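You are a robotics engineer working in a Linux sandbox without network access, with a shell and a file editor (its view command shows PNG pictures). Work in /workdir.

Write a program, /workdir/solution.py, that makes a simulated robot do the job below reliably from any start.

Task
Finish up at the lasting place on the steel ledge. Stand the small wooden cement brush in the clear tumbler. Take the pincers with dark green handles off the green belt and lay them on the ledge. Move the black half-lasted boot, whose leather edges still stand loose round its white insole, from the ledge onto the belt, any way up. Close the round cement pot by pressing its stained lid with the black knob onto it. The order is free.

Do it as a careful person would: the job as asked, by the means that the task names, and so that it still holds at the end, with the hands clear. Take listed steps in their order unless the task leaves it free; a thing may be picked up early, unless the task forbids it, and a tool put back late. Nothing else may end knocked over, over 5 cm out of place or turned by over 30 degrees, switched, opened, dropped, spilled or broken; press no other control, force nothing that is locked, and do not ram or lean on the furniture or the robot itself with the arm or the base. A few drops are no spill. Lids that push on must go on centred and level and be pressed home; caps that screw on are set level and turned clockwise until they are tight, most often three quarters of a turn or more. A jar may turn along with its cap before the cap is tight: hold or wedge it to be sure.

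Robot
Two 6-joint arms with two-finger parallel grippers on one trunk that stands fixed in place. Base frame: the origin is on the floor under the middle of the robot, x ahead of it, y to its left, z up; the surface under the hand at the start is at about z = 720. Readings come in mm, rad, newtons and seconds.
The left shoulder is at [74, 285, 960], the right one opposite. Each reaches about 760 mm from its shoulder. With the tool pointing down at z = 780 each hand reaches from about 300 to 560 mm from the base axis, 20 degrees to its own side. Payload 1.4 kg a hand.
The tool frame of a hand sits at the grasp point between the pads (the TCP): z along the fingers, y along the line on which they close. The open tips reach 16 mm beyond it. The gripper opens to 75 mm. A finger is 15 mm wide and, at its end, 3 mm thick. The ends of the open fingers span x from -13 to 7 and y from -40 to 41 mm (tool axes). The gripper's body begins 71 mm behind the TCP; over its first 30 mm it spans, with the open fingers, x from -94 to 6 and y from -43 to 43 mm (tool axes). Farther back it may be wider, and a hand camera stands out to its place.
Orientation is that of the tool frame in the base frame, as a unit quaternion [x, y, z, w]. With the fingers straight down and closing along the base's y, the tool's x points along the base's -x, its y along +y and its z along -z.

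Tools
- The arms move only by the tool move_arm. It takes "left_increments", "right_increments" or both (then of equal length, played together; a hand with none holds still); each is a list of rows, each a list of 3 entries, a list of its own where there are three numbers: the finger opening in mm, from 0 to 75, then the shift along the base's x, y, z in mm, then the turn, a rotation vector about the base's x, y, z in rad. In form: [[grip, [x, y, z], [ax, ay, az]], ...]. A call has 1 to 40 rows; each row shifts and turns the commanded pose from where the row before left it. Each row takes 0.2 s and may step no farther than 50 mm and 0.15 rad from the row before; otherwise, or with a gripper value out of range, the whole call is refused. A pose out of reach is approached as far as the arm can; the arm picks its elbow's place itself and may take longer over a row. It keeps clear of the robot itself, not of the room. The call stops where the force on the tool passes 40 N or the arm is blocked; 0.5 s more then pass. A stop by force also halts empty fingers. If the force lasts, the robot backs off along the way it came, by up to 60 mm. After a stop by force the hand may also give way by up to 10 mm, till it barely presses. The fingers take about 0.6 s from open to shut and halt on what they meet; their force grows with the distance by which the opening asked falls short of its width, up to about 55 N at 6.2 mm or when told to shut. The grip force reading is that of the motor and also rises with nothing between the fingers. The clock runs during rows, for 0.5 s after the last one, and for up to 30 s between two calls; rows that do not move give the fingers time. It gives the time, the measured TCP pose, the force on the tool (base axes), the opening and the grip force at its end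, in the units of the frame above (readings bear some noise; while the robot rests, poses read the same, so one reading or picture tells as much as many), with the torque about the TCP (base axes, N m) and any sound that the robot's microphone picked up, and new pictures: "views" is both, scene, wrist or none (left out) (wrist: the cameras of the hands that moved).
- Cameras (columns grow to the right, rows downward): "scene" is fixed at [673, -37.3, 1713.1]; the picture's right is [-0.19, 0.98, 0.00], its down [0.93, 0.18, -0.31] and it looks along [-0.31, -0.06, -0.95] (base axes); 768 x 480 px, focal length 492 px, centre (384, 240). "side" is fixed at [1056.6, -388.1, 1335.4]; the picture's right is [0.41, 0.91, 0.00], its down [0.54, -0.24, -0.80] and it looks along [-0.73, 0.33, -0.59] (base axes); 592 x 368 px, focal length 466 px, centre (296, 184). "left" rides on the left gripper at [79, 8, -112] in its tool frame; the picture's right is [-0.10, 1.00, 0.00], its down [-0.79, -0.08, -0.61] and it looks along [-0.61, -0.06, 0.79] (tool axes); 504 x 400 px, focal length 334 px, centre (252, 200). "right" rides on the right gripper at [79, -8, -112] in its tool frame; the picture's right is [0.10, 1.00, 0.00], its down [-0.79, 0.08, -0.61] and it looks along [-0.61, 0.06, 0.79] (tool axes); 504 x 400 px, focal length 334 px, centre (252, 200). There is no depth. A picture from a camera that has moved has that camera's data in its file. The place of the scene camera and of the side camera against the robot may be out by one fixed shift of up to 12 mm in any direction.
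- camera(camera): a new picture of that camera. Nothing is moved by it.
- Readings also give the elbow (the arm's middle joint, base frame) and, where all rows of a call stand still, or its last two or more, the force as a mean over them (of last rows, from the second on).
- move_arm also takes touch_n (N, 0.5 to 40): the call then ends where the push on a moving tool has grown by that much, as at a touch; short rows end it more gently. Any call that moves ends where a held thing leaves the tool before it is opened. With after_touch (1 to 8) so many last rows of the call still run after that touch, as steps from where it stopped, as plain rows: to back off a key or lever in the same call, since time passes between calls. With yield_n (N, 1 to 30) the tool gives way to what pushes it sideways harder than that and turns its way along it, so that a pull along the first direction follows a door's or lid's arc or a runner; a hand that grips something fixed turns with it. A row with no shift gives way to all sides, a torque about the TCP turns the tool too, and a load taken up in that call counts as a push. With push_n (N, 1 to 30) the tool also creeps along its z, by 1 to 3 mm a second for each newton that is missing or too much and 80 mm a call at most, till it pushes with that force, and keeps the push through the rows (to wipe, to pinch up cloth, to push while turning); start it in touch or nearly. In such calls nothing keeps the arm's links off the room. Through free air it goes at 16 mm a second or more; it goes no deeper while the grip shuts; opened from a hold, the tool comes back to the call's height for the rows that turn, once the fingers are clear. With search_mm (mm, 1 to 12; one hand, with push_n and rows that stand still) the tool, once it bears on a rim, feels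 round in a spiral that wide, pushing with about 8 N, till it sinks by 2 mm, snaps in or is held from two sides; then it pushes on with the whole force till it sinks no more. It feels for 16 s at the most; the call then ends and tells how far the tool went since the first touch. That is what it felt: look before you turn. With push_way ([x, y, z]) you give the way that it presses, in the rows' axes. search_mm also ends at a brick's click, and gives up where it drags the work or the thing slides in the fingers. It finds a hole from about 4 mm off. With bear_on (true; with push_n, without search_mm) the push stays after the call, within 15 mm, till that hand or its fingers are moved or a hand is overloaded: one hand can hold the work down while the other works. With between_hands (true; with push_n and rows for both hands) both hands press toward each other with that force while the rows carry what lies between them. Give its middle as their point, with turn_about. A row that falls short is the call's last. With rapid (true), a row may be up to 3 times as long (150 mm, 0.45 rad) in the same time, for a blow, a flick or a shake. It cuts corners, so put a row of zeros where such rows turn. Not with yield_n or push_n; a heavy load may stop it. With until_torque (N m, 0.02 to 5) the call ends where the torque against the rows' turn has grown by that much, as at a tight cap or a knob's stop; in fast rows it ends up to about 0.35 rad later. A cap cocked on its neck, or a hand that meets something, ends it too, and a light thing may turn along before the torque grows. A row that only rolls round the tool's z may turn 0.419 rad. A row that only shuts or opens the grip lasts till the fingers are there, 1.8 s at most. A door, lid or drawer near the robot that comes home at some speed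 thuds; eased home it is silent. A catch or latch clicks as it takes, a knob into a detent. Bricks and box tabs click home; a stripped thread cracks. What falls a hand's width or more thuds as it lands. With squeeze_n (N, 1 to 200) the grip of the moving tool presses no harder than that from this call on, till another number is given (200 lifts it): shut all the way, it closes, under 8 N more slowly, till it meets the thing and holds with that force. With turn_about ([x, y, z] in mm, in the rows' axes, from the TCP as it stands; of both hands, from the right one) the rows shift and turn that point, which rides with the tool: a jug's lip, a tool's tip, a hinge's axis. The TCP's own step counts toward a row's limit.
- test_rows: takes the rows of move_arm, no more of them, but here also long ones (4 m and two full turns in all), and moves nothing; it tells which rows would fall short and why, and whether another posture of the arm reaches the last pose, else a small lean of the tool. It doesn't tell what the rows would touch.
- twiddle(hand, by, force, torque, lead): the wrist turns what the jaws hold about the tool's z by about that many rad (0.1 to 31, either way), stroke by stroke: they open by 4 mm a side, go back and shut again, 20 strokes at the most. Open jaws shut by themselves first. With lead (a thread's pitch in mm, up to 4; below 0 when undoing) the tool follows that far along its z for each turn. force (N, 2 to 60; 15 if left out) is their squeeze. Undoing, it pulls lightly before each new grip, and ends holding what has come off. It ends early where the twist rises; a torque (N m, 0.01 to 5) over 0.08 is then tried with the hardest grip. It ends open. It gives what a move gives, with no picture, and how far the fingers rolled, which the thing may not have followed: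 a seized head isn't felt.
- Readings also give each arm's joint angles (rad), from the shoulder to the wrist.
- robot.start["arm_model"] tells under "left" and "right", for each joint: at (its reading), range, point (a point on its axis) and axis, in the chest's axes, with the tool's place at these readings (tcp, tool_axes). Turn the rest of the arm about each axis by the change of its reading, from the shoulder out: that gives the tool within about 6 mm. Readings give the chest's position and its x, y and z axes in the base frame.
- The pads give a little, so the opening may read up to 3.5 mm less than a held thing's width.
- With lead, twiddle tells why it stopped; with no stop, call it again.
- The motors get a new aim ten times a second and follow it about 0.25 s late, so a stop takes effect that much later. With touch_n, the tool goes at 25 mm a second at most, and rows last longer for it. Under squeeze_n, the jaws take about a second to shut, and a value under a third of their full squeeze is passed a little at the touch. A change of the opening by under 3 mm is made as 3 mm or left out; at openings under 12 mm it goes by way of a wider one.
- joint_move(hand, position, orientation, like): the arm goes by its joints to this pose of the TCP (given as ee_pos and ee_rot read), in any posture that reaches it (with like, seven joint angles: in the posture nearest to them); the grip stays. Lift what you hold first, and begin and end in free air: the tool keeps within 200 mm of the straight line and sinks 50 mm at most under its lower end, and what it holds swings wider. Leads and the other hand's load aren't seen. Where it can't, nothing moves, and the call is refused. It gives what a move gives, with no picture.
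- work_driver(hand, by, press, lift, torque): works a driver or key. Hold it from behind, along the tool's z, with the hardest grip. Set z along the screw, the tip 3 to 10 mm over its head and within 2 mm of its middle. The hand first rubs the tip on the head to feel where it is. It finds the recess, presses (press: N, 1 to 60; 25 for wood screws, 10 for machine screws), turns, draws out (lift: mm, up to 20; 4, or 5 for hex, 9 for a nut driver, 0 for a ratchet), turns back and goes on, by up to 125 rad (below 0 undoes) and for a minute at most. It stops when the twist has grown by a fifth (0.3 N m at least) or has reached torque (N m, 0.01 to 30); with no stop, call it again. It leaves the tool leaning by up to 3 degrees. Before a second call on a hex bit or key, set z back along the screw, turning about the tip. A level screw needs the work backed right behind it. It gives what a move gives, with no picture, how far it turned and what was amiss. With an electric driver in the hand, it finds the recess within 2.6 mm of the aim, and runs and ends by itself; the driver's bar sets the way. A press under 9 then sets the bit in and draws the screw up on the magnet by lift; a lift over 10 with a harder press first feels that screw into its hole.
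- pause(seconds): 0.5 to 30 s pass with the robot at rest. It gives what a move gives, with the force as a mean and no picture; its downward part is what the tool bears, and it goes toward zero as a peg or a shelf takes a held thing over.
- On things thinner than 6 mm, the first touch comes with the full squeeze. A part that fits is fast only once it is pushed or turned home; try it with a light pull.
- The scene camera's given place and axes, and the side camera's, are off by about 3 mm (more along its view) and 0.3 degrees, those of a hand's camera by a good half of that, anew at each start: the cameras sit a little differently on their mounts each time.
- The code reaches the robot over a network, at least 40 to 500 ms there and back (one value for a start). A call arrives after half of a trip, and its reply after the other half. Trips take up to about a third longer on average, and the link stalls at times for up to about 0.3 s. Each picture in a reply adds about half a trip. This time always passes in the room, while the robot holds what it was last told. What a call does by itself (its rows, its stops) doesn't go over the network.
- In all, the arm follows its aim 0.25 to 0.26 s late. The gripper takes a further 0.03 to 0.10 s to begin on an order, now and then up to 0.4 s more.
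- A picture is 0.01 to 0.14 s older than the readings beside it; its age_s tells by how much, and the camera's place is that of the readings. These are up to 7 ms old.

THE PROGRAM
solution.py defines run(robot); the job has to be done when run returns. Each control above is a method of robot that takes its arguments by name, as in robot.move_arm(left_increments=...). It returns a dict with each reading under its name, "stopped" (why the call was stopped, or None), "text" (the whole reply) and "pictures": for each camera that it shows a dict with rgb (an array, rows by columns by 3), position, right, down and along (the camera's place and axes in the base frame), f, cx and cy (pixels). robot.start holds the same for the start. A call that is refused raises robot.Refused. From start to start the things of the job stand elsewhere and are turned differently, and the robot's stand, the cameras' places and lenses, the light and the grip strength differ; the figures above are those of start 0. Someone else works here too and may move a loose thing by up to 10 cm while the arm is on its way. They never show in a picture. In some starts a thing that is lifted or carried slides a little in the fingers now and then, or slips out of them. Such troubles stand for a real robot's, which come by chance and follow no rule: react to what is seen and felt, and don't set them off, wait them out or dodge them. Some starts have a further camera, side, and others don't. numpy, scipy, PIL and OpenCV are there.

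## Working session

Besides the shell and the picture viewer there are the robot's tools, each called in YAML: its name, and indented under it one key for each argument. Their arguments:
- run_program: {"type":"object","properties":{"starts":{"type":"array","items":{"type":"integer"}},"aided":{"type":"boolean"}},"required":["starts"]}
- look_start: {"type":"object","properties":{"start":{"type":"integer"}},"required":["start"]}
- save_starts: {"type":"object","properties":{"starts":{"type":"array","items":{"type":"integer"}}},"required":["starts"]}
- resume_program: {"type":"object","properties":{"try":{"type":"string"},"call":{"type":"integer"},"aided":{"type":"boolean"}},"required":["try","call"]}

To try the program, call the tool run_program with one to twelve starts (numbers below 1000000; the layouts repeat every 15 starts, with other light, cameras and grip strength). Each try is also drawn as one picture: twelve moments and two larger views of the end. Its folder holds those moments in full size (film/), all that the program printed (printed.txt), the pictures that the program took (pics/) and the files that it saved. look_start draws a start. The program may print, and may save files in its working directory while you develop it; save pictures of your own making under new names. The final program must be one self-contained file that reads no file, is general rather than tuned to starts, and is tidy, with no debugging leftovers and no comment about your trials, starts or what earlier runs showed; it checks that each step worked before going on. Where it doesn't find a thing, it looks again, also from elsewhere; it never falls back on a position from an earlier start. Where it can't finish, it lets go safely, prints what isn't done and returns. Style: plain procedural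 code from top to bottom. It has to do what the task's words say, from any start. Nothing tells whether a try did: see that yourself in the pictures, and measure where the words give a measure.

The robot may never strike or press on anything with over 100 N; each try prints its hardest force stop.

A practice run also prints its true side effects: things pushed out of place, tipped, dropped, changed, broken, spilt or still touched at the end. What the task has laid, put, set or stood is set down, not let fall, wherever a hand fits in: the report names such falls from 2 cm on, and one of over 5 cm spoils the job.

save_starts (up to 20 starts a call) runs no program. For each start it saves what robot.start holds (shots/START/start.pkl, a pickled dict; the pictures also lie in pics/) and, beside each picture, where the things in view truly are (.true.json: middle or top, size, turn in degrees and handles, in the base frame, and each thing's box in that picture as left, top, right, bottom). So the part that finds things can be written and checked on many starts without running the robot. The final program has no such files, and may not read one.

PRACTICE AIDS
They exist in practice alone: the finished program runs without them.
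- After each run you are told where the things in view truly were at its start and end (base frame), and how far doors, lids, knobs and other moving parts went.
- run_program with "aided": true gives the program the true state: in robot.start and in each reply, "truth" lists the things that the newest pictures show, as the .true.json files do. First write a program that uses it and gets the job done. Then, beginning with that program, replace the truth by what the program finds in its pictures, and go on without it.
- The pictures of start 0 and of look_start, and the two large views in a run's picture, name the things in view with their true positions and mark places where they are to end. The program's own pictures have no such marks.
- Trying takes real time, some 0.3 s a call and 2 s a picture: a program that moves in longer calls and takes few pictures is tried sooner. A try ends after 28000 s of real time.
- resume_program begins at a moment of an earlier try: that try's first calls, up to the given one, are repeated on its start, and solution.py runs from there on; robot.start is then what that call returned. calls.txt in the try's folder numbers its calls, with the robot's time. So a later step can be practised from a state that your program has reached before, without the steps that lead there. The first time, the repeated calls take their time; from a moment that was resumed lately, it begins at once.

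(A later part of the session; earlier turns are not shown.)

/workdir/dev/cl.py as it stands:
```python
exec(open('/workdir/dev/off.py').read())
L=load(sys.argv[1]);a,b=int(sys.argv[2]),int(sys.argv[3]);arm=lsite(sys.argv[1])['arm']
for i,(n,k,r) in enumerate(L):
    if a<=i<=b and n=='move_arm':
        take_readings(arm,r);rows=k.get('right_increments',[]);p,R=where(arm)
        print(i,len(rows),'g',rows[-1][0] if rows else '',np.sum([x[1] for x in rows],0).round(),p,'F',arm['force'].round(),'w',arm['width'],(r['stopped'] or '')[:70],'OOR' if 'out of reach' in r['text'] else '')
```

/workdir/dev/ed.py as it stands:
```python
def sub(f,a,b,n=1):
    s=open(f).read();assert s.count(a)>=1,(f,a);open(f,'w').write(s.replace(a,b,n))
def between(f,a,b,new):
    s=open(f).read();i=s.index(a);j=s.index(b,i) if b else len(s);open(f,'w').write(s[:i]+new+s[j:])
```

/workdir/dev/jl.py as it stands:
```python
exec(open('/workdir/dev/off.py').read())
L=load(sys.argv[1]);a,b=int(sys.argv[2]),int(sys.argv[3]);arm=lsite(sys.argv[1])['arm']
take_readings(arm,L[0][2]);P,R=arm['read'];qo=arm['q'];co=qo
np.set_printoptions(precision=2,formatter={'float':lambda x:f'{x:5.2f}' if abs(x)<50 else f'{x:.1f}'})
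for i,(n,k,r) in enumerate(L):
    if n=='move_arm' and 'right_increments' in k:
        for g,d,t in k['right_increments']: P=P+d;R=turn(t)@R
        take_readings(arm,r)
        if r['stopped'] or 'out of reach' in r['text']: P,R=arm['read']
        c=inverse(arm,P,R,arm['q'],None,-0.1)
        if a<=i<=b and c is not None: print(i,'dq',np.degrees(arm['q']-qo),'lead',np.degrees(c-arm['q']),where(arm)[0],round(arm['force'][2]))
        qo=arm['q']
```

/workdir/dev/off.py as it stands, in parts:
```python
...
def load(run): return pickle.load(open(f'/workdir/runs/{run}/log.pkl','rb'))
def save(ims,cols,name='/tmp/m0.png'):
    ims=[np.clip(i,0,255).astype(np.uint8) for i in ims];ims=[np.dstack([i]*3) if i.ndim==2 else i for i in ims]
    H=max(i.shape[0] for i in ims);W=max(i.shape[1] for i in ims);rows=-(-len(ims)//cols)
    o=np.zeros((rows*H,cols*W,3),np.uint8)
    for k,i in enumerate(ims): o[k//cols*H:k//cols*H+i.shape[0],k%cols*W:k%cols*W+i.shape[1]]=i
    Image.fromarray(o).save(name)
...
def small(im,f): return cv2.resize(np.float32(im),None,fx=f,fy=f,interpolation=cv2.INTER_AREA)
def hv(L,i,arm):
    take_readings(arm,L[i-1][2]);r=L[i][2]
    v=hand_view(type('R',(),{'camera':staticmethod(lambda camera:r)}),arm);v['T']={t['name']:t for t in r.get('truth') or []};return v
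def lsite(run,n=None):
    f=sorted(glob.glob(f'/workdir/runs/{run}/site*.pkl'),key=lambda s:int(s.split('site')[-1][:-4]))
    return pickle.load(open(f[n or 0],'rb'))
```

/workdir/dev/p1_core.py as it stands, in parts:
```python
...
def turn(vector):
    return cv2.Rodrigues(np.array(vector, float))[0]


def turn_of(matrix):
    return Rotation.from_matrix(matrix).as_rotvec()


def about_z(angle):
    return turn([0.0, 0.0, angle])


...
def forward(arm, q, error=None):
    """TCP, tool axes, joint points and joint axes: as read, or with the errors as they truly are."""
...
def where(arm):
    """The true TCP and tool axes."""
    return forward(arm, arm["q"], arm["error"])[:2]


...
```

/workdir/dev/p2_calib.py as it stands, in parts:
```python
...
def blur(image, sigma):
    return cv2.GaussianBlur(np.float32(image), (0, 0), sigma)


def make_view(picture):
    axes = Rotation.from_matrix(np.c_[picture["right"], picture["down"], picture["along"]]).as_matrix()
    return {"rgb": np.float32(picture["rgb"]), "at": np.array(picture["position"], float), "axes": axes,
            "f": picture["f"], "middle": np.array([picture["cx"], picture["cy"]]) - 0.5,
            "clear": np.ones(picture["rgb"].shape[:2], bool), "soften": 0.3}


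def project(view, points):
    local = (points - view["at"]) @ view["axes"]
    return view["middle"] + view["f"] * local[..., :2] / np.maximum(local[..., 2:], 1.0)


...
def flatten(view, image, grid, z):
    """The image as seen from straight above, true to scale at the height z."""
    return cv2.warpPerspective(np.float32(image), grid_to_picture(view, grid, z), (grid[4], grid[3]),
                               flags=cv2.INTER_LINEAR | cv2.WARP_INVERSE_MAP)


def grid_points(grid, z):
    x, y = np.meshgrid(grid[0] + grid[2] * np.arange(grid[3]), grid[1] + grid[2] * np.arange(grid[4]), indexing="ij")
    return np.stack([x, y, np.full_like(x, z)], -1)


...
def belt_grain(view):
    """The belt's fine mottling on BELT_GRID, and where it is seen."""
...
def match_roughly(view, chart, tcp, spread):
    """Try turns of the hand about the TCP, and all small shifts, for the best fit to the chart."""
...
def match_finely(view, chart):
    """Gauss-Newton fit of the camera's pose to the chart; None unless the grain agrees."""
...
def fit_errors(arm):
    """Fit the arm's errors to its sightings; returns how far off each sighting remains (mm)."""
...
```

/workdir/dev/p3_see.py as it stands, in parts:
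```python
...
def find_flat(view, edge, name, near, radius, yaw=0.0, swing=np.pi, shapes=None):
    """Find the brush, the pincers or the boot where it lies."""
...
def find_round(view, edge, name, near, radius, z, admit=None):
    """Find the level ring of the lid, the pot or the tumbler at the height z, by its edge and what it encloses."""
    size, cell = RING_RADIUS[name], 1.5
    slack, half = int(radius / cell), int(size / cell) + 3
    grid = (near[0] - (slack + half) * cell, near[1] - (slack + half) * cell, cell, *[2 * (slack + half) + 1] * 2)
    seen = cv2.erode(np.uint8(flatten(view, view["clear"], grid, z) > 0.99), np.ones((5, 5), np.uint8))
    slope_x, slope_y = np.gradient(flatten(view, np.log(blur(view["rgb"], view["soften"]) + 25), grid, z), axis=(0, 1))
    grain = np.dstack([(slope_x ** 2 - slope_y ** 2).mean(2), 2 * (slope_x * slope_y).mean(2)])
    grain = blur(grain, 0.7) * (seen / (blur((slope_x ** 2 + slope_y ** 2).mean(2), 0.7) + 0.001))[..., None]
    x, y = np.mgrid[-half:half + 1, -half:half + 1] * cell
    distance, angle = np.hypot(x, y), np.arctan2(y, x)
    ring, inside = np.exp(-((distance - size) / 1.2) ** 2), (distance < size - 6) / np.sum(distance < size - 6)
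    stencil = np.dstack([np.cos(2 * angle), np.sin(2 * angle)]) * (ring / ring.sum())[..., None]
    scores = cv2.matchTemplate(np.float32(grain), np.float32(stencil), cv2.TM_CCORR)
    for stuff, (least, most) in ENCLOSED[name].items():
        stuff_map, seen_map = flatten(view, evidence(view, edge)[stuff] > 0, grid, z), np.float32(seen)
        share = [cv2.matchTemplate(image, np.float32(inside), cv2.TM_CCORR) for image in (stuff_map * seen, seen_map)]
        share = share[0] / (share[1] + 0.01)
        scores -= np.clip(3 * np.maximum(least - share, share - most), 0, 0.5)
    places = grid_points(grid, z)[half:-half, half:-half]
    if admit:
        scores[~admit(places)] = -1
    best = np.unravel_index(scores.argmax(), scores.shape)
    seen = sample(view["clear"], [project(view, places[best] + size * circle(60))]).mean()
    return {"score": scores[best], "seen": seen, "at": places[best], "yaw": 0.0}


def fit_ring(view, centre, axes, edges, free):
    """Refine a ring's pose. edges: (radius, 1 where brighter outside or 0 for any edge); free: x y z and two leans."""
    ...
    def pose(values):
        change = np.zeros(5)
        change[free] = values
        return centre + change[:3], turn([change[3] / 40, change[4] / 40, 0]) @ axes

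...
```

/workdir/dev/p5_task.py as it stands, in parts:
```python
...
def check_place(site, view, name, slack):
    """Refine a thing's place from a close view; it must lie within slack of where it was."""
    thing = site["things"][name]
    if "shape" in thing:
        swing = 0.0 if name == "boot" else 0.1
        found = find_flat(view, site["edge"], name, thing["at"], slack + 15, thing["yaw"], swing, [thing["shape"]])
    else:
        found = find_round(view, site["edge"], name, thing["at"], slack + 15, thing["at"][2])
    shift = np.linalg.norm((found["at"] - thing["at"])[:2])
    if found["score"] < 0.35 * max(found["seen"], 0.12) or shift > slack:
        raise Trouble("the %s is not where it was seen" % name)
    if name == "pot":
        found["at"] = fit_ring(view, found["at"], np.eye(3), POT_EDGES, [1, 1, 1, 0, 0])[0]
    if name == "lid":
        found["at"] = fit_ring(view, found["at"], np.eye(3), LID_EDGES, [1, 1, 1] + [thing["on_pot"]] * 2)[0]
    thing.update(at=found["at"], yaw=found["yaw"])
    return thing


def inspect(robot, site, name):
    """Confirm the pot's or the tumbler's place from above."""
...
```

View /tmp/m0.png

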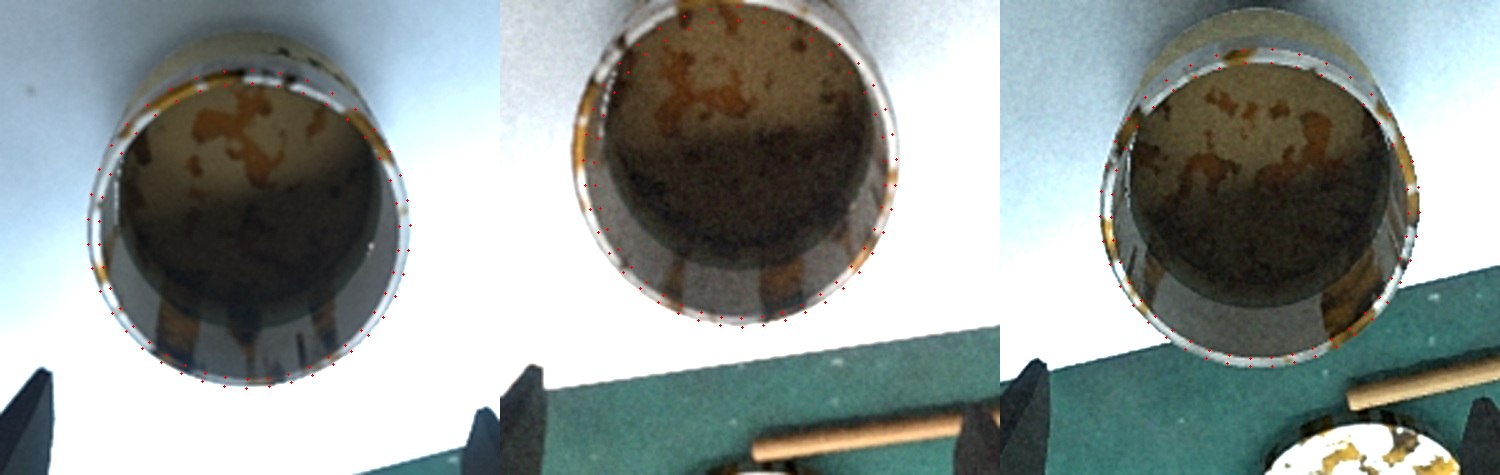

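```bash
cd /workdir/dev && python - <<'E'
from ed import *
between('p3_see.py','''    clear, values = cv2.erode''','''def find_standing_brush''','''    clear = cv2.erode(np.uint8(view["clear"]), np.ones((7, 7), np.uint8), borderValue=0)
    image, sight = np.log(blur(view["rgb"], 1.2) + 25), (centre - view["at"]) / (centre - view["at"])[2]
    shifts = np.arange(-4.5, 4.6, 1.5)
    values = min((np.r_[[x, y, 0] + z * sight, 0, 0][free] for x, y, z in product(shifts, shifts, shifts if free[2] else [0])),
                 key=weakness)
    for sigma in (1.5, 0.8):
        image = np.log(blur(view["rgb"], sigma) + 25)
        simplex = values + sigma * 0.5 * np.vstack([np.zeros(len(values)), np.eye(len(values))])
        fit = minimize(weakness, values, method="Nelder-Mead",
                       options={"initial_simplex": simplex, "xatol": 0.03, "fatol": 1e-4})
        values = fit.x
    return (*pose(values), -fit.fun)


''')
E
cat >> off.py <<'E'
def sites(run):
    ns=sorted(int(s.split('site')[-1][:-4]) for s in glob.glob(f'/workdir/runs/{run}/site*.pkl'))
    return [(n,pickle.load(open(f'/workdir/runs/{run}/site{n}.pkl','rb'))) for n in ns]
def scene_at(L,n,k=2):
    vs=[make_view(r['pictures']['scene']) for _,_,r in L[1:n+1] if 'scene' in r['pictures']][-k:]
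    return dict(vs[0],rgb=np.mean([v['rgb'] for v in vs],0))
E
cat > t1.py <<'E'
exec(open('/workdir/dev/off.py').read())
ims=[]
for s in range(4):
    run=f'014_start{s}';L=load(run);S=sites(run)
    n,site=S[-1];v=scene_at(L,n);T={t['name']:t for _,_,r in L[:n] for t in r.get('truth') or []}
    c=np.array(T['cement pot']['centre']);g=(c[0]-80,c[1]-80,0.5,320,320)
    ims.append(flatten(v,v['rgb'],g,787.))
    o=''
    for name,z in (('pot',782.),('lid',790.5),('lid',787.),('lid',729.)):
        f=find_round(v,site['edge'],name,c,50,z);o+=f"{name}{z:.0f} {f['at'][:2]} {f['score']:.2f} | "
    print(run,c[:2],S[0][1]['things']['pot']['at'][:2],o)
save(ims,4)
E
python t1.py; grep survey ../runs/014_start2/notes.txt | cut -c1-75
```

```text
014_start0 [ 280. -413.] [ 286.8 -415.5] pot782 [ 307. -395.] -0.11 | lid790 [ 292. -410.] 0.49 | lid787 [ 290.5 -411.5] 0.48 | lid729 [ 269.5 -437. ] 0.33 | 
014_start1 [ 363. -413.] [ 357.3 -408. ] pot782 [ 360. -404.] -0.16 | lid790 [ 364.5 -411.5] 0.52 | lid787 [ 364.5 -411.5] 0.51 | lid729 [ 360.  -414.5] 0.38 | 
014_start2 [ 293. -404.] [ 283.4 -393. ] pot782 [ 306.5 -393.5] 0.05 | lid790 [ 291.5 -396.5] 0.57 | lid787 [ 290.  -396.5] 0.56 | lid729 [ 285.5 -396.5] 0.43 | 
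014_start3 [ 322. -374.] [ 346.3 -376.5] pot782 [ 340. -371.] -0.14 | lid790 [ 331. -374.] 0.53 | lid787 [ 331. -374.] 0.52 | lid729 [ 323.5 -374. ] 0.41 | 
32 t57.2 survey lid[505, -392]0.78 pot[283, -393]0.76 tum[342, 18]0.87 bru[
101 t143.8 survey lid[292, -396]0.58 pot[292, -396]0.58 tum[342, 18]0.87 br
150 t227.4 survey lid[321, 54]0.73 tum[345, 21]0.82 bru[368, -1]1.00 pin[68
160 t244.1 survey lid[321, 54]0.73 tum[345, 21]0.82 bru[368, -1]1.00 pin[68
170 t260.8 survey lid[321, 54]0.73 tum[345, 21]0.81 bru[368, -1]1.00 pin[68
180 t277.7 survey lid[321, 54]0.72 tum[345, 21]0.81 bru[368, -1]1.00 pin[68
```

View /tmp/m0.png

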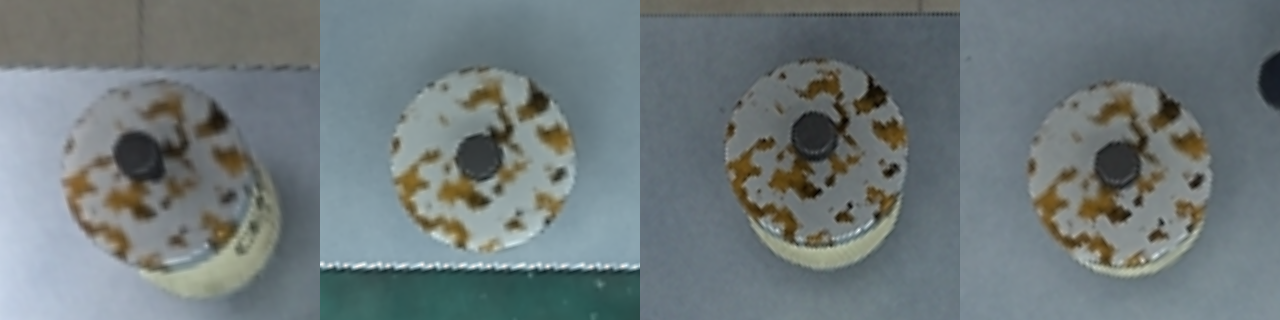

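```bash
cd /workdir/dev && python - <<'E'
from ed import *
sub('p3_see.py','''    places = grid_points(grid, z)[half:-half, half:-half]
''','''    if name == "lid":
        knob, collar = distance < 9, (distance > 15) & (distance < 26)
        light = np.log(flatten(view, view["rgb"][..., 0], grid, z + KNOB_HEIGHT) + 15)
        darker = cv2.matchTemplate(light, np.float32(collar / collar.sum() - knob / knob.sum()), cv2.TM_CCORR)
        scores += np.clip(darker - 0.4, -0.4, 0.1)
    places = grid_points(grid, z)[half:-half, half:-half]
''')
E
python t1.py; cat > t2.py <<'E'
exec(open('/workdir/dev/off.py').read())
ims=[]
for run in ('014_start1','014_start3'):
    L=load(run);S=sites(run)
    for (n,site),(m,_) in zip(S,S[1:]):
        if 'shape' in site['things']['brush']: continue
        arm=site['arm'];t=site['things']['pincers'];print(run,n,t['at'],round(t['yaw'],2),round(t['score'],2),end=' ')
        for i in [i for i in range(n+1,m) if 'right' in L[i][2]['pictures'] and L[i-1][0]=='pause'][:2]:
            v=hv(L,i,arm);f=find_flat(v,site['edge'],'pincers',t['at'],43,t['yaw'],0.1,[t['shape']])
            print('|',i,f['at']-t['at'],round(f['score'],2),round(f['seen'],2),end=' ')
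            im=v['rgb'][:300].copy();cv2.putText(im,str(i),(4,18),0,0.6,(255,255,0),2)
            for _,w,pts in f['shape']: cv2.polylines(im,[np.int32(project(v,f['at']+np.c_[pts,np.zeros(len(pts))]@about_z(f['yaw']).T))],False,(255,0,0),1)
            ims.append(small(im,0.7))
        print()
save(ims[:12],4)
E
python t2.py
```

```text
014_start0 [ 280. -413.] [ 286.8 -415.5] pot782 [ 307. -395.] -0.11 | lid790 [ 292. -410.] 0.59 | lid787 [ 290.5 -411.5] 0.58 | lid729 [ 266.5 -432.5] 0.39 | 
014_start1 [ 363. -413.] [ 357.3 -408. ] pot782 [ 360. -404.] -0.16 | lid790 [ 364.5 -411.5] 0.62 | lid787 [ 364.5 -411.5] 0.61 | lid729 [ 360.  -414.5] 0.48 | 
014_start2 [ 293. -404.] [ 283.4 -393. ] pot782 [ 306.5 -393.5] 0.05 | lid790 [ 291.5 -396.5] 0.67 | lid787 [ 290.  -396.5] 0.66 | lid729 [ 264.5 -396.5] 0.46 | 
014_start3 [ 322. -374.] [ 346.3 -376.5] pot782 [ 340. -371.] -0.14 | lid790 [ 331. -374.] 0.63 | lid787 [ 331. -374.] 0.62 | lid729 [ 322.  -375.5] 0.48 | 
014_start1 408 [ 574.8 -116.   726. ] -0.28 0.63 | 411 [ 8. -3.  0.] 0.46 0.84 | 414 [49. 22.  0.] 0.34 0.88 
014_start1 418 [630.8 -93.  726. ] -0.38 0.63 | 421 [-15. -11.   0.] 0.06 0.06 | 424 [ -2. -28.   0.] 0.0 0.0 
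014_start1 444 [630.8 -93.  726. ] -0.38 0.64 | 447 [ 6. -4.  0.] 0.43 0.91 | 452 [ 21. -10.   0.] 0.38 0.97 
014_start1 456 [630.8 -93.  726. ] -0.38 0.64 | 459 [ 5. -3.  0.] 0.42 0.9 | 464 [17. -9.  0.] 0.38 0.96 
014_start1 468 [630.8 -93.  726. ] -0.38 0.64 | 471 [ 9. -4.  0.] 0.4 0.89 | 474 [15. -8.  0.] 0.36 0.94 
014_start1 482 [629.8 -94.  726. ] -0.38 0.63 | 485 [ 2. -1.  0.] 0.38 0.92 | 490 [ 24. -10.   0.] 0.34 0.99 
014_start3 236 [ 611.8 -214.   726. ] 2.03 0.68 | 239 [-1.  2.  0.] 0.33 0.43 | 242 [ 2. -3.  0.] 0.21 0.4 
014_start3 358 [ 611.8 -214.   726. ] 2.03 0.68 | 361 [-18.   0.   0.] 0.68 0.85 | 365 [-7. -1.  0.] 0.62 0.7 
014_start3 370 [ 611.8 -213.   726. ] 2.03 0.68 | 373 [-17.   0.   0.] 0.67 0.84 | 377 [-7. -3.  0.] 0.61 0.71 
014_start3 382 [ 611.8 -213.   726. ] 2.03 0.68 | 385 [-19.  -1.   0.] 0.68 0.85 | 389 [-6. -3.  0.] 0.61 0.69 
014_start3 394 [ 611.8 -213.   726. ] 2.03 0.68 | 397 [-19.   0.   0.] 0.68 0.86 | 402 [-6. -3.  0.] 0.61 0.71 
014_start3 407 [ 611.8 -213.   726. ] 2.03 0.68 
014_start3 410 [ 611.8 -213.   726. ] 2.03 0.68 
014_start3 413 [ 611.8 -214.   726. ] 2.03 0.68 
014_start3 416 [ 611.8 -214.   726. ] 2.03 0.68 
```

View /tmp/m0.png

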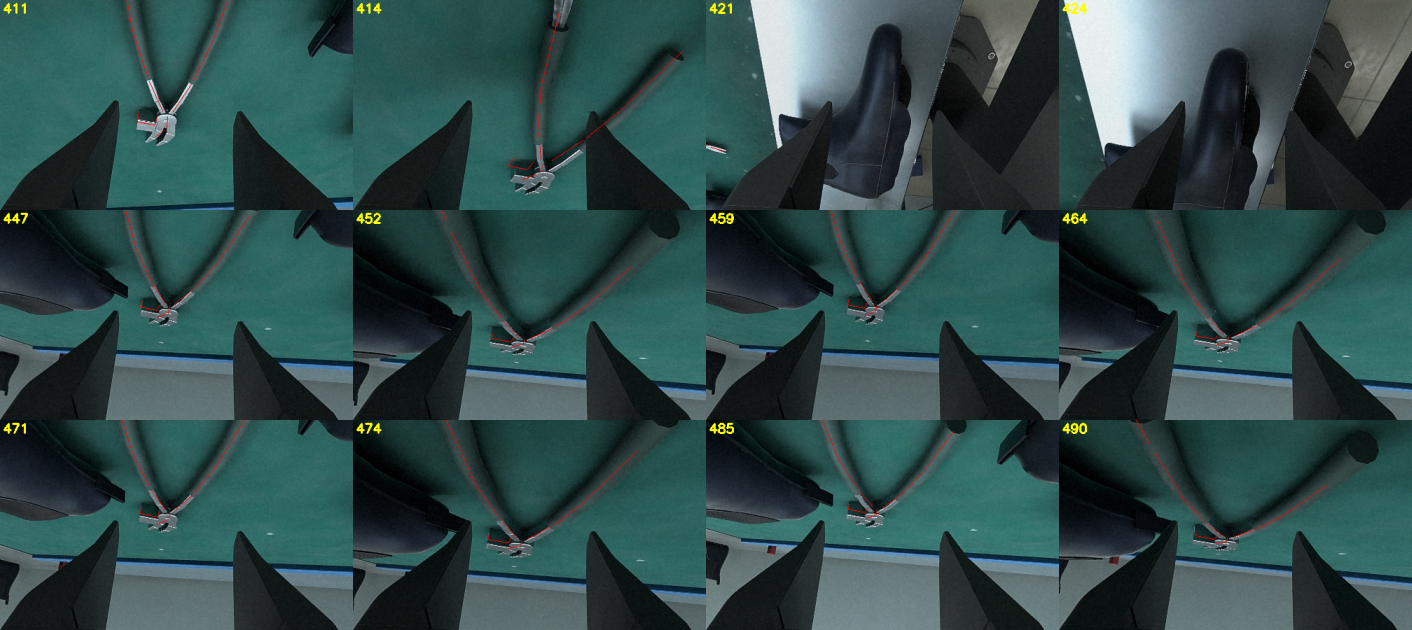

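```bash
cd /workdir/dev && sed -i "s/for run in ('014_start1','014_start3'):/for run in ('014_start3',):/; s/save(ims\[:12\],4)/save(ims[2:4],4)/" t2.py && python t2.py >/dev/null; python cl.py 014_start3 359 368; python - <<'E'
exec(open('/workdir/dev/off.py').read())
L=load('014_start3');arm=lsite('014_start3')['arm']
for i in (361,365):
    v=hv(L,i,arm);print(v['at'],where(arm)[1][:,2]*10,where(arm)[1][:,1]*10,np.degrees(arm['q']))
print(np.round(fit_errors(arm),1),len(arm['sightings']))
E
```

```text
359 40 g 75.0 [ 382.  341. -168.] [ 599.2 -193.2  831.7] F [-9. -3.  2.] w 75.0  
362 5 g 75.0 [-11. -15. -64.] [ 583.4 -205.3  754.7] F [ 9.  4. -3.] w 75.0  
363 2 g 75.0 [ 6. -2. 13.] [ 588.4 -207.8  767.2] F [-8. -3.  0.] w 75.0  
366 5 g 75.0 [-12.  15.  45.] [ 577.  -196.   810.5] F [-8. -4. -1.] w 75.0  
367 40 g 75.0 [-348. -341.  168.] [ 220.  -560.3  978. ] F [ 5. -6.  2.] w 75.0  
368 2 g 75.0 [-17.   2.   6.] [ 201.8 -558.3  982.4] F [ 5. -7.  3.] w 75.0  
[ 629.3 -223.9  964.3] [ 1.7 -2.3 -9.6] [-8.2 -5.7 -0.1] [  19.5   75.6   23.    81.7  105.6 -102.8]
[ 619.9 -237.2  899.6] [ 1.6 -2.5 -9.6] [-8.2 -5.7  0.1] [  18.4   70.6   48.    61.9  106.  -104.3]
[1.3 0.7 0.9 1.2 1.1 2.  1.8] 7
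```

View /tmp/m0.png

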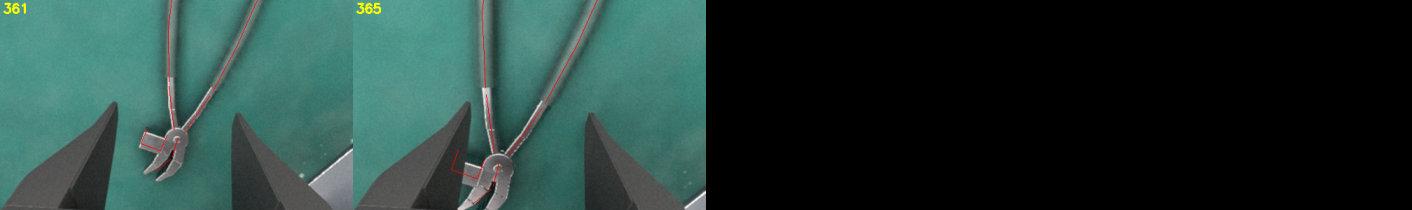

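```bash
cd /workdir/dev && cat > t3.py <<'E'
exec(open('/workdir/dev/off.py').read())
run=sys.argv[1]
L=load(run);S=sites(run);arm=S[0][1]['arm']
print(np.degrees(arm['error'][:9]),arm['error'][9:15],np.degrees(arm['error'][15:]))
for i in range(2,len(L)):
    if 'right' in L[i][2]['pictures'] and L[i-1][0]=='pause' and (i<S[0][0] or str(i) in sys.argv[2:]):
        n=max([7]+[n for n,_ in S if n<i]);chart=belt_grain(scene_at(L,n))
        v=hv(L,i,arm);p,R=where(arm);f=match_roughly(v,chart,p,3.0);f=f and match_finely(f,chart)
        if f:
            rot=f['axes']@v['mount_axes'].T
            print(i,np.degrees(arm['q']).round(),'tcp',f['at']-rot@v['mount']-p,'rot(tool)',np.degrees(turn_of(R.T@rot)))
        else: print(i,np.degrees(arm['q']).round(),'none')
E
python t3.py 014_start3 239 242 361 365 373 377
```

```text
[-0.2 -0.6 -0.2 -4.8  0.9 -3.3  0.1 -0.4 -0. ] [ -0.5   0.1  -0.4 -15.7   5.4  -0.9] [0.1 0.2 0.3]
8 [-3. 24. 88. 54. 89. -3.] tcp [ 0.2 -0.1  1. ] rot(tool) [-0.2  0.1  0. ]
11 [  7.  24.  98.  48.  89. -12.] tcp [-0.   0.5  0.3] rot(tool) [ 0.1 -0.   0. ]
14 [-0. 35. 88. 20. 89.  2.] none
17 [  1.  34. 100.   6.  90. -76.] tcp [ 0.2 -0.5  0.5] rot(tool) [0.  0.1 0.1]
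20 [  1.  38.  90.  31.  90. -65.] tcp [-0.6 -0.2 -0.2] rot(tool) [ 0.2 -0.   0.1]
23 [18. 33. 99. 10. 78. 72.] tcp [-0.1  0.  -0.3] rot(tool) [ 0.2 -0.1 -0. ]
26 [23. 27. 91. 54. 86. 49.] tcp [-0.2 -0.9 -2. ] rot(tool) [-0.1 -0.1 -0. ]
29 [-5. 30. 77. 73. 88. -2.] tcp [0.1 0.9 1.1] rot(tool) [-0.2  0.  -0.2]
239 [-14.  21. 103.  63.  89.   3.] tcp [0.5 0.9 0.9] rot(tool) [-0.3 -0.1 -0.2]
242 [-13.  43.  76.  61.  89.   3.] tcp [ 1.3  0.2 -1.4] rot(tool) [-0.4  0.1 -0. ]
361 [  19.   76.   23.   82.  106. -103.] tcp [16.2  6.8 -9.3] rot(tool) [-0.6 -0.2 -1.3]
365 [  18.   71.   48.   62.  106. -104.] none
373 [  20.   75.   25.   81.  105. -103.] tcp [15.1  5.6 -8.8] rot(tool) [-0.5 -0.1 -1.1]
377 [  18.   71.   47.   62.  106. -104.] none
```

```bash
cd /workdir/dev && cat > t4.py <<'E'
exec(open('/workdir/dev/off.py').read())
for run in sys.argv[1:]:
    L=load(run);S=sites(run);arm=S[0][1]['arm'];print(run,np.degrees(arm['error'][:6]),arm['error'][9:15],np.degrees(arm['error'][15:]))
    seen=set();n0=len(arm['sightings'])
    for i in range(S[0][0],len(L)):
        if 'right' in L[i][2]['pictures'] and L[i-1][0]=='pause':
            n=max([n for n,_ in S if n<i]);v=hv(L,i,arm);p,R=where(arm);key=tuple(np.round(arm['q']*4))
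            if p[0]<430 or key in seen or arm['width']<25: continue
            seen.add(key);chart=belt_grain(scene_at(L,n))
            f=match_roughly(v,chart,p,0.0);f=f and match_finely(f,chart)
            if f:
                rot=f['axes']@v['mount_axes'].T;arm['sightings'].append((arm['q'],f['at']-rot@v['mount'],rot))
                print(i,np.degrees(arm['q']).round(),'tcp',f['at']-rot@v['mount']-p,'rot(tool)',np.degrees(turn_of(R.T@rot)))
    print(fit_errors(arm),np.degrees(arm['error'][:6]),arm['error'][9:15],np.degrees(arm['error'][15:]))
E
python t4.py 014_start3 014_start2 014_start1 014_start0
```

```text
014_start3 [-0.2 -0.6 -0.2 -4.8  0.9 -3.3] [ -0.5   0.1  -0.4 -15.7   5.4  -0.9] [0.1 0.2 0.3]
38 [-13.  56.  52.  71.  89.   3.] tcp [ 8.4  1.8 -3.5] rot(tool) [-0.2  0.5 -0.5]
43 [-13.  59.  61.  60.  89.   3.] tcp [ 6.5  2.9 -3.2] rot(tool) [-0.5  0.6 -0.7]
224 [-2. 34. 70. 76. 89.  2.] tcp [ 0.5  0.2 -0.3] rot(tool) [-0.2  0.  -0.1]
242 [-13.  43.  76.  61.  89.   3.] tcp [ 1.3  0.2 -1.4] rot(tool) [-0.4  0.1 -0. ]
247 [-13.  50.  80.  51.  89.   3.] tcp [ 0.7  0.2 -0. ] rot(tool) [-0.3  0.3 -0. ]
316 [-30.  63.  57.  81.  62.  60.] tcp [ 8.7  2.2 -3.1] rot(tool) [ 0.5  0.6 -0.8]
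361 [  19.   76.   23.   82.  106. -103.] tcp [16.2  6.8 -9.3] rot(tool) [-0.6 -0.2 -1.3]
385 [  20.   77.   21.   83.  105. -103.] tcp [18.1  6.5 -8.7] rot(tool) [-0.7 -0.3 -1.5]
[3.5 3.6 2.3 4.4 6.4 2.9 4.8 4.5 5.4 4.9 2.8 3.1 7.  6.8 7.8] [-0.2 -4.   3.9 -7.   0.7 -3.6] [ 2.5 -2.9 -9.4 -4.3  8.8 -2.6] [ 2.8 -1.9  0.6]
014_start2 [ 0.2 -0.3  0.7  0.   1.2 -3.1] [ 1.1 -1.9  0.  -2.4 11.7  1.2] [-0.2  0.5  0.7]
38 [-13.  49.  65.  59.  88.   2.] tcp [-0.6  1.4 -2. ] rot(tool) [-0.1 -0.3  0.2]
43 [-13.  55.  68.  51.  89.   2.] tcp [ 0.5  0.2 -2.2] rot(tool) [-0.4  0.1  0. ]
[1.9 1.2 1.9 1.3 1.6 3.4 1.7 2.2 2.2] [ 0.2 -0.5  1.1 -0.3  1.1 -3.1] [ 1.2 -1.9  0.  -2.8 11.9  2.1] [0.1 0.  0.8]
014_start1 [-0.4 -0.2  1.2 -1.9  0.2  1.8] [-1.7 -1.5  0.8 -2.7  1.7  0.8] [-0.4  0.3  1.1]
38 [-12.  50.  64.  62.  90.  -2.] tcp [-1.3 -0.1  0.5] rot(tool) [-0.1  0.3  0.2]
41 [-12.  55.  68.  52.  90.  -2.] tcp [-0.2 -0.2 -0.8] rot(tool) [-0.1  0.2  0. ]
122 [-12.  50.  63.  63.  90.  -2.] tcp [-0.8  0.2  0.3] rot(tool) [-0.2  0.3  0.2]
339 [  6.  36.  92.  53.  90. -84.] tcp [0.5 0.3 0.4] rot(tool) [-0.1 -0.  -0. ]
366 [-25.  61.  58.  79.  69.  61.] tcp [ 2.4 -0.1  1.2] rot(tool) [ 0.6 -0.   0. ]
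411 [ 23.  60.  50.  57. 100.  35.] tcp [-3.3  1.6 -1. ] rot(tool) [ 0.1  0.5 -0. ]
[1.7 0.9 1.6 1.3 1.4 2.4 1.7 1.6 1.  1.3 0.9 2.4 2.4] [-0.2 -0.5  0.4 -1.3  0.2  2. ] [-1.2 -1.3 -0.7 -2.7  0.6 -1.6] [-0.   0.6 -0.1]
014_start0 [-0.8  0.3 -0.6 -0.1 -0.4 -3. ] [-0.6 -2.5 -0.5  4.9  4.6  2.9] [ 0.4  0.4 -0.7]
38 [-12.  49.  65.  60.  90.   3.] tcp [ 3.6 -1.1  2.3] rot(tool) [-0.5  0.1  0.2]
42 [-12.  55.  69.  51.  90.   3.] tcp [ 4.1 -0.7  2.5] rot(tool) [-0.5  0.2 -0. ]
110 [-31.  60.  64.  73.  64.  58.] tcp [ 5.  -2.5 -1.3] rot(tool) [-1.2  0.4 -0.7]
177 [18. 54. 63. 41. 93. 10.] tcp [1.7 1.4 3.1] rot(tool) [ 0.1  0.5 -0. ]
244 [-17.  56.  56.  63.  92.  29.] tcp [ 4.5 -2.   2.9] rot(tool) [-0.9  0.4 -0.1]
[1.2 1.7 1.4 1.6 5.3 3.7 1.7 2.  1.9 3.4 2.7 3.3] [-0.8 -0.2 -0.9  0.4 -0.6 -3. ] [-1.4 -1.6  0.1  5.8  2.8 -3.1] [0.  0.5 1.9]
```

```bash
cd /workdir/dev && cat > mks.py <<'E'
exec(open('/workdir/dev/off.py').read())
# collect all belt sightings of runs into /tmp/sight.pkl
try: D=pickle.load(open('/tmp/sight.pkl','rb'))
except Exception: D={}
for run in sys.argv[1:]:
    L=load(run);S=sites(run);arm=S[0][1]['arm'];seen=set();n0=len(arm['sightings'])
    for i in range(S[0][0],len(L)):
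        if 'right' in L[i][2]['pictures'] and L[i-1][0]=='pause':
            n=max([n for n,_ in S if n<i]);v=hv(L,i,arm);p,R=where(arm);key=tuple(np.round(arm['q']*4))
            if p[0]<430 or key in seen or arm['width']<25: continue
            seen.add(key);chart=belt_grain(scene_at(L,n))
            f=match_roughly(v,chart,p,0.0);f=f and match_finely(f,chart)
            if f: rot=f['axes']@v['mount_axes'].T;arm['sightings'].append((arm['q'],f['at']-rot@v['mount'],rot))
    T={t['name']:t for _,_,r in L[:S[0][0]+1] for t in r.get('truth') or []}
    D[run]=(arm,n0,S[0][1]['things']['lid']['at'][:2]-T['cement pot lid']['centre'][:2] if T else None)
pickle.dump(D,open('/tmp/sight.pkl','wb'))
E
python mks.py 014_start{0,1,2,3}; cat > t5.py <<'E'
exec(open('/workdir/dev/off.py').read())
D=pickle.load(open('/tmp/sight.pkl','rb'))
ERROR_SPREAD[:]=np.r_[np.radians([3,8,8,8,5,5]), np.radians([1.5] * 3), [10] * 3, [15] * 3, np.radians([2, 2, 2])]
for run,(arm,n0,sh) in D.items():
    arm['error']*=0;fit_errors(arm);r=fit_errors(arm);e=arm['error']
    print(run,sh,r,'\n   ',np.degrees(e[:6]),np.degrees(e[6:9]),e[9:12],e[12:15],np.degrees(e[15:]))
    if run.endswith('3'):
        for q,p,R in arm['sightings']: print(np.degrees(q).round(),p-forward(arm,q)[0],np.degrees(turn_of(R@forward(arm,q)[1].T)))
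E
python t5.py
```

```text
Traceback (most recent call last):
  File "/workdir/dev/t5.py", line 4, in <module>
    for run,(arm,n0,sh) in D.items():
            ^^^^^^^^^^^
ValueError: not enough values to unpack (expected 3, got 2)
```

```bash
cd /workdir/dev && python - <<'E'
import pickle
D=pickle.load(open('/tmp/sight.pkl','rb'));print(list(D))
pickle.dump({k:v for k,v in D.items() if len(v)==3},open('/tmp/sight2.pkl','wb'))
E
sed -i 's#/tmp/sight.pkl#/tmp/sight2.pkl#g' mks.py t5.py; python t5.py
```

```text
[6, 9, 12, 13, 17, '014_start0', '014_start1', '014_start2', '014_start3']
014_start0 [ 7.8 -3.5] [1.3 1.8 1.6 1.5 5.2 3.7 1.6 2.  1.9 3.4 2.7 3.3] 
    [-0.8 -0.3 -1.1  0.4 -0.7 -2.8] [-0.  -0.  -0.2] [-1.5 -1.9  0.3] [ 5.7  3.2 -3.1] [0.1 0.9 1.8]
014_start1 [-1.2 -0.5] [1.7 0.8 1.7 1.3 1.4 2.4 1.7 1.6 1.  1.3 0.8 2.4 2.5] 
    [-0.2 -0.6  0.6 -1.3  0.2  1.8] [ 0.1 -0.2  0.2] [-1.2 -1.3 -1.1] [-2.4  0.8 -2.3] [ 0.1  0.4 -0.1]
014_start2 [-4.6  8.5] [2.  1.2 1.7 1.4 1.4 3.2 1.7 2.1 2.3] 
    [ 0.2 -0.9  1.7 -0.5  1.1 -2.9] [ 0.2 -0.4 -0.2] [ 1.4 -2.4  0.1] [-1.5 12.4  2.8] [ 0.3 -0.3  0.9]
014_start3 [ 7.3 -0.5] [2.9 3.9 2.6 4.8 7.7 3.2 4.  4.7 5.1 4.  3.2 3.6 6.1 5.6 6.3] 
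    [-0.2 -5.6  5.2 -6.2  0.7 -3.4] [ 0.1 -0.2 -0.2] [  3.3  -3.7 -13.8] [ -1.8   9.7 -12.3] [ 3.8 -4.3  2.1]
[-3. 24. 88. 54. 89. -3.] [ 5.5 -1.8  6.4] [-1.9 -5.5  2.8]
[  7.  24.  98.  48.  89. -12.] [7.1 2.8 4.8] [-1.  -5.9  2.8]
[  1.  34. 100.   6.  90. -76.] [ 1.8  1.1 18.9] [-2.5 -5.4  1.8]
[  1.  38.  90.  31.  90. -65.] [ 5.8  1.4 11.1] [-1.8 -5.7  2.5]
[18. 33. 99. 10. 78. 72.] [ 0.3  5.3 12.4] [-1.3 -6.5  1.4]
[23. 27. 91. 54. 86. 49.] [4.5 7.2 1.2] [ 0.6 -6.1  2.9]
[-5. 30. 77. 73. 88. -2.] [ 5.4 -1.5  0.8] [-1.4 -5.7  3.3]
[-13.  56.  52.  71.  89.   3.] [12.7 -3.6 -3.2] [-2.1 -4.9  3.6]
[-13.  59.  61.  60.  89.   3.] [11.3 -2.8 -3. ] [-1.8 -4.9  3.9]
[-2. 34. 70. 76. 89.  2.] [ 5.8 -1.1 -0.3] [-1.1 -5.7  3.2]
[-13.  43.  76.  61.  89.   3.] [ 5.6 -5.4 -1.2] [-2.1 -5.4  3.1]
[-13.  50.  80.  51.  89.   3.] [ 5.6 -5.5 -0.1] [-2.  -5.1  3.1]
[-30.  63.  57.  81.  62.  60.] [ 3.8 -4.1 -9.5] [-3.1 -6.   3.9]
[  19.   76.   23.   82.  106. -103.] [21.8 16.9 -2.7] [ 0.5 -3.4  4.1]
[  20.   77.   21.   83.  105. -103.] [23.7 16.7 -2.2] [ 0.6 -3.3  4.2]
```

```bash
cd /workdir/dev && cat > t5.py <<'E'
exec(open('/workdir/dev/off.py').read())
D=pickle.load(open('/tmp/sight2.pkl','rb'))
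L=load('014_start3');arm=D['014_start3'][0]
for i in (37,241,360):
    r=L[i][2];q=np.array(r['right_joint angles'])[JOINTS];print(forward(arm,q)[0]-r['right_ee_pos'],r['right_joint angles'])
def fit(arm,ex,n):
    N=len(ERROR_SPREAD)
    def m(x):
        out=[x[:N],x[N:]*0.05]
        for q,ps,Rs in arm['sightings']:
            p,R=ex(arm,q,x[:N]*ERROR_SPREAD,x[N:]);out+=[ps-p,cv2.Rodrigues(Rs@R.T)[0].ravel()*250]
        return np.concatenate(out)
    f=least_squares(m,np.zeros(N+n));return np.sqrt((f.fun[N+n:]**2).reshape(-1,6).sum(1).mean()),f.x[N:]
def base(a,q,e,x): return forward(a,q,e)[:2]
def gear(a,q,e,x): return forward(a,q+(q-[0,.6,1.5,.8,1.57,0])*x*.01,e)[:2]
def scale(a,q,e,x):
    p,R=forward(a,q,e)[:2];return p+(p-[500,-200,716])*x[0]*.01,R
def scale2(a,q,e,x):
    p,R=forward(a,q,e)[:2];return p+(p-[500,-200,716])*x*.01,R
def tilt(a,q,e,x):
    p,R=forward(a,q,e)[:2];T=turn(np.radians(x));return T@(p-[500,-200,716])+[500,-200,716],T@R
def ecc(a,q,e,x): return forward(a,q+np.radians(x[:6]*np.sin(2*q)+x[6:]*np.cos(2*q)),e)[:2]
def links(a,q,e,x):
    p,R,J,_=forward(a,q,e);return p+x[0]*.01*(J[2]-J[1])+x[1]*.01*(J[3]-J[2]),R
for run,(arm,n0,sh) in D.items():
    print(run)
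    for ex,n in ((base,0),(gear,6),(scale,1),(scale2,3),(tilt,3),(ecc,12),(links,2)):
        r,x=fit(arm,ex,n);print('  ',ex.__name__,round(r,1),x)
E
python t5.py
```

```text
[0.6 0.1 0.4] [-0.22, 0.983, 0.0, 0.911, 1.244, 1.555, 0.052]
[-0.1 -0.   0.2] [-0.232, 0.742, 0.0, 1.326, 1.07, 1.548, 0.054]
[ 0.1 -0.5  0.7] [0.34, 1.319, 0.0, 0.401, 1.426, 1.843, -1.794]
014_start0
   base 2.7 []
   gear 2.5 [ 0.4  1.4  1.3  1.2  0.1 -0.2]
   scale 2.5 [1.2]
   scale2 2.5 [0.7 1.3 1.5]
   tilt 2.2 [-0.  -1.3 -0.5]
   ecc 2.2 [ 0.2 -0.5 -0.4  0.6  1.1 -0.1 -0.6 -0.4 -0.1 -0.  -2.6  0. ]
   links 2.4 [1.3 1.4]
014_start1
   base 1.7 []
   gear 1.5 [ 0.3 -0.2 -1.1 -0.7 -1.1 -0. ]
   scale 1.7 [-0.3]
   scale2 1.5 [-1.8  0.2 -0. ]
   tilt 1.7 [-0.  -0.2 -0.2]
   ecc 1.4 [ 0.1 -0.1  0.3  0.   0.5  0.1 -0.3  0.   0.2  0.2 -1.  -0. ]
   links 1.7 [-0.4 -0.1]
014_start2
   base 2.0 []
   gear 1.8 [-0.4  1.1  0.7  0.1 -0.9 -0.3]
   scale 2.0 [-0.1]
   scale2 1.8 [-0.5 -0.2  2.3]
   tilt 1.5 [-0.1 -1.4  0.3]
   ecc 1.8 [-0.1 -0.3 -0.2 -0.2  0.8 -0.3  0.4 -0.3 -0.2 -0.  -1.6  0. ]
   links 1.9 [ 0.6 -0.9]
014_start3
   base 4.8 []
   gear 3.6 [ 1.4  6.6  2.7  1.9 -2.1  0.2]
   scale 3.8 [3.2]
   scale2 3.8 [5.1 2.4 3.6]
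   tilt 4.8 [ 0.1 -0.2 -0.2]
   ecc 3.3 [ 0.5 -2.   0.1 -0.2  0.2 -0.3 -0.8 -1.8 -1.8 -0.6 -0.1 -0.1]
   links 3.1 [ 5.7 -0.4]
```

```bash
cd /workdir/dev && cat > t6.py <<'E'
exec(open('/workdir/dev/off.py').read())
for run,ii in (('014_start3',(38,43,242,247)),('014_start0',(38,42))):
    L=load(run);S=sites(run);arm=S[0][1]['arm'];site=S[0][1]
    for i in ii:
        st=[s for n,s in S if n<i][-1]
        v=hv(L,i,arm);T=np.array(v['T']['cement pot lid']['centre']);f=find_round(v,site['edge'],'lid',st['things']['lid']['at'],40,729.)
        c,ax,s=fit_ring(v,f['at'],np.eye(3),LID_EDGES,[1,1,1,1,1])
        print(run,i,T,'scene',st['things']['lid']['at']-T,'round',f['at']-T,'fit',c-T,round(s,2),ax[:,2]*57)
E
python t6.py; python cl.py 014_start3 36 52;  python jl.py 014_start3 36 42; python jl.py 014_start3 237 246;python jl.py 014_start3 359 363
```

```text
014_start3 38 [ 510. -400.  733.] scene [ 7.3 -0.5 -4. ] round [ 1.3 -3.5 -4. ] fit [-1.4 -2.9 -2.4] 0.86 [-0.2  0.6 57. ]
014_start3 43 [ 510. -400.  733.] scene [ 7.3 -0.5 -4. ] round [ 1.3 -5.  -4. ] fit [ 0.8 -4.6 -3.1] 0.68 [-0.1  1.2 57. ]
014_start3 242 [ 464. -396.  738.] scene [ 6.8  0.  -9. ] round [ 6.8  0.  -9. ] fit [ 5.4 -1.  -5.8] 0.85 [ 1.7 -5.  56.8]
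014_start3 247 [ 464. -396.  738.] scene [ 6.8  0.  -9. ] round [ 8.3 -1.5 -9. ] fit [ 6.3 -1.  -6.4] 0.61 [ 1.2 -4.9 56.8]
014_start0 38 [ 510. -400.  733.] scene [ 7.8 -3.5 -4. ] round [ 1.8 -3.5 -4. ] fit [ 3.1 -4.  -8.6] 0.91 [-0.4  1.2 57. ]
014_start0 42 [ 510. -400.  733.] scene [ 7.8 -3.5 -4. ] round [ 0.3 -3.5 -4. ] fit [ 2.2 -4.2 -8. ] 0.73 [-0.3  0.2 57. ]
36 11 g 48.0 [156. -21. -43.] [ 502.  -398.6  845.2] F [-9.  2. -0.] w 47.9  
39 4 g 48.0 [ -3.  -2. -56.] [ 503.5 -399.   793. ] F [ 5. -1.  2.] w 47.9  
40 1 g 48.0 [-4. -2. -3.] [ 496.8 -399.4  786. ] F [-11.   4.   2.] w 47.9  
41 1 g 48.0 [ 3. -1.  3.] [ 498.2 -399.5  787. ] F [-7.  1.  1.] w 47.9  
44 3 g 48.0 [  5.  -4. -22.] [ 506.3 -404.3  769.6] F [ 4. -0.  0.] w 47.9  
45 1 g 48.0 [-3.  1. -4.] [ 504.5 -403.7  765.9] F [ 1. -0. -0.] w 47.9  
46 4 g 48.0 [  0.   0. -12.] [ 504.6 -403.7  755.6] F [-3.  0.  3.] w 47.9  
47 1 g 48.0 [ 0.  0. -2.] [ 504.7 -404.2  752.9] F [-1.  0.  1.] w 47.9  
48 6 g 0.0 [0. 0. 0.] [ 504.7 -404.   753. ] F [-2.  2.  1.] w 22.3  
51 9 g 0.0 [ 3.  1. 67.] [ 501.9 -402.7  802.9] F [ 4. -1. -2.] w 22.3  
52 1 g 0.0 [ 3. -1. 10.] [ 505.7 -404.2  814.5] F [ 0.  0. -1.] w 22.3  
36 dq [ 2.34 33.79 -47.23  8.00  0.00  0.16] lead [ 0.15  0.36  0.05 -0.32 -0.05  0.05] [502.0 -398.6 845.2] 0
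39 dq [ 0.01  2.42  7.40 -10.40  0.07  0.02] lead [-0.20  0.57  0.63 -0.42 -0.21 -0.40] [503.5 -399.0 793.0] 2
40 dq [-0.23  0.16  1.47 -0.45 -0.13 -0.58] lead [-0.33  0.52 -0.09 -0.13 -0.23 -0.29] [496.8 -399.4 786.0] 2
41 dq [ 0.01  0.02 -0.32  0.07 -0.02  0.12] lead [-0.46  0.41 -0.44  0.07 -0.24 -0.29] [498.2 -399.5 787.0] 1
237 dq [-71.0 -14.16 33.44 -7.07  0.71  2.21] lead [-0.20  0.60  6.31  0.57  1.48  0.46] [338.9 -368.9 886.3] 1
240 dq [ 0.97 21.54 -26.08 -1.81  0.08 -0.14] lead [ 0.32  1.73  4.18  2.13  1.37  0.69] [453.5 -391.4 850.3] 0
243 dq [-0.05  7.40  1.39 -8.68  0.12 -0.05] lead [ 0.31  2.26  3.78  2.09  1.57  0.58] [464.1 -394.7 789.3] 2
244 dq [ 0.03 -0.04  0.90 -0.97 -0.01  0.03] lead [ 0.30  1.90  4.02  2.31  1.76  0.43] [463.0 -394.2 786.0] 0
245 dq [ 0.01 -0.09  1.11 -0.25  0.42 -0.45] lead [ 0.28  1.54  3.29  2.72  1.54  0.74] [457.4 -394.3 782.5] -1
359 dq [78.1 58.5 -60.8 -2.91 16.81 -104.0] lead [ 4.57 -16.72 41.82 -26.60  7.89  3.94] [599.2 -193.2 831.7] 2
362 dq [-0.57 -4.45 26.69 -21.19  0.47 -1.87] lead [ 4.06 -8.64 24.06 -18.28  7.67  4.26] [583.4 -205.3 754.7] -3
363 dq [-0.45 -0.65 -1.58  1.39 -0.14  0.30] lead [ 4.06 -9.43 25.14 -18.95  7.78  4.35] [588.4 -207.8 767.2] 0
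```

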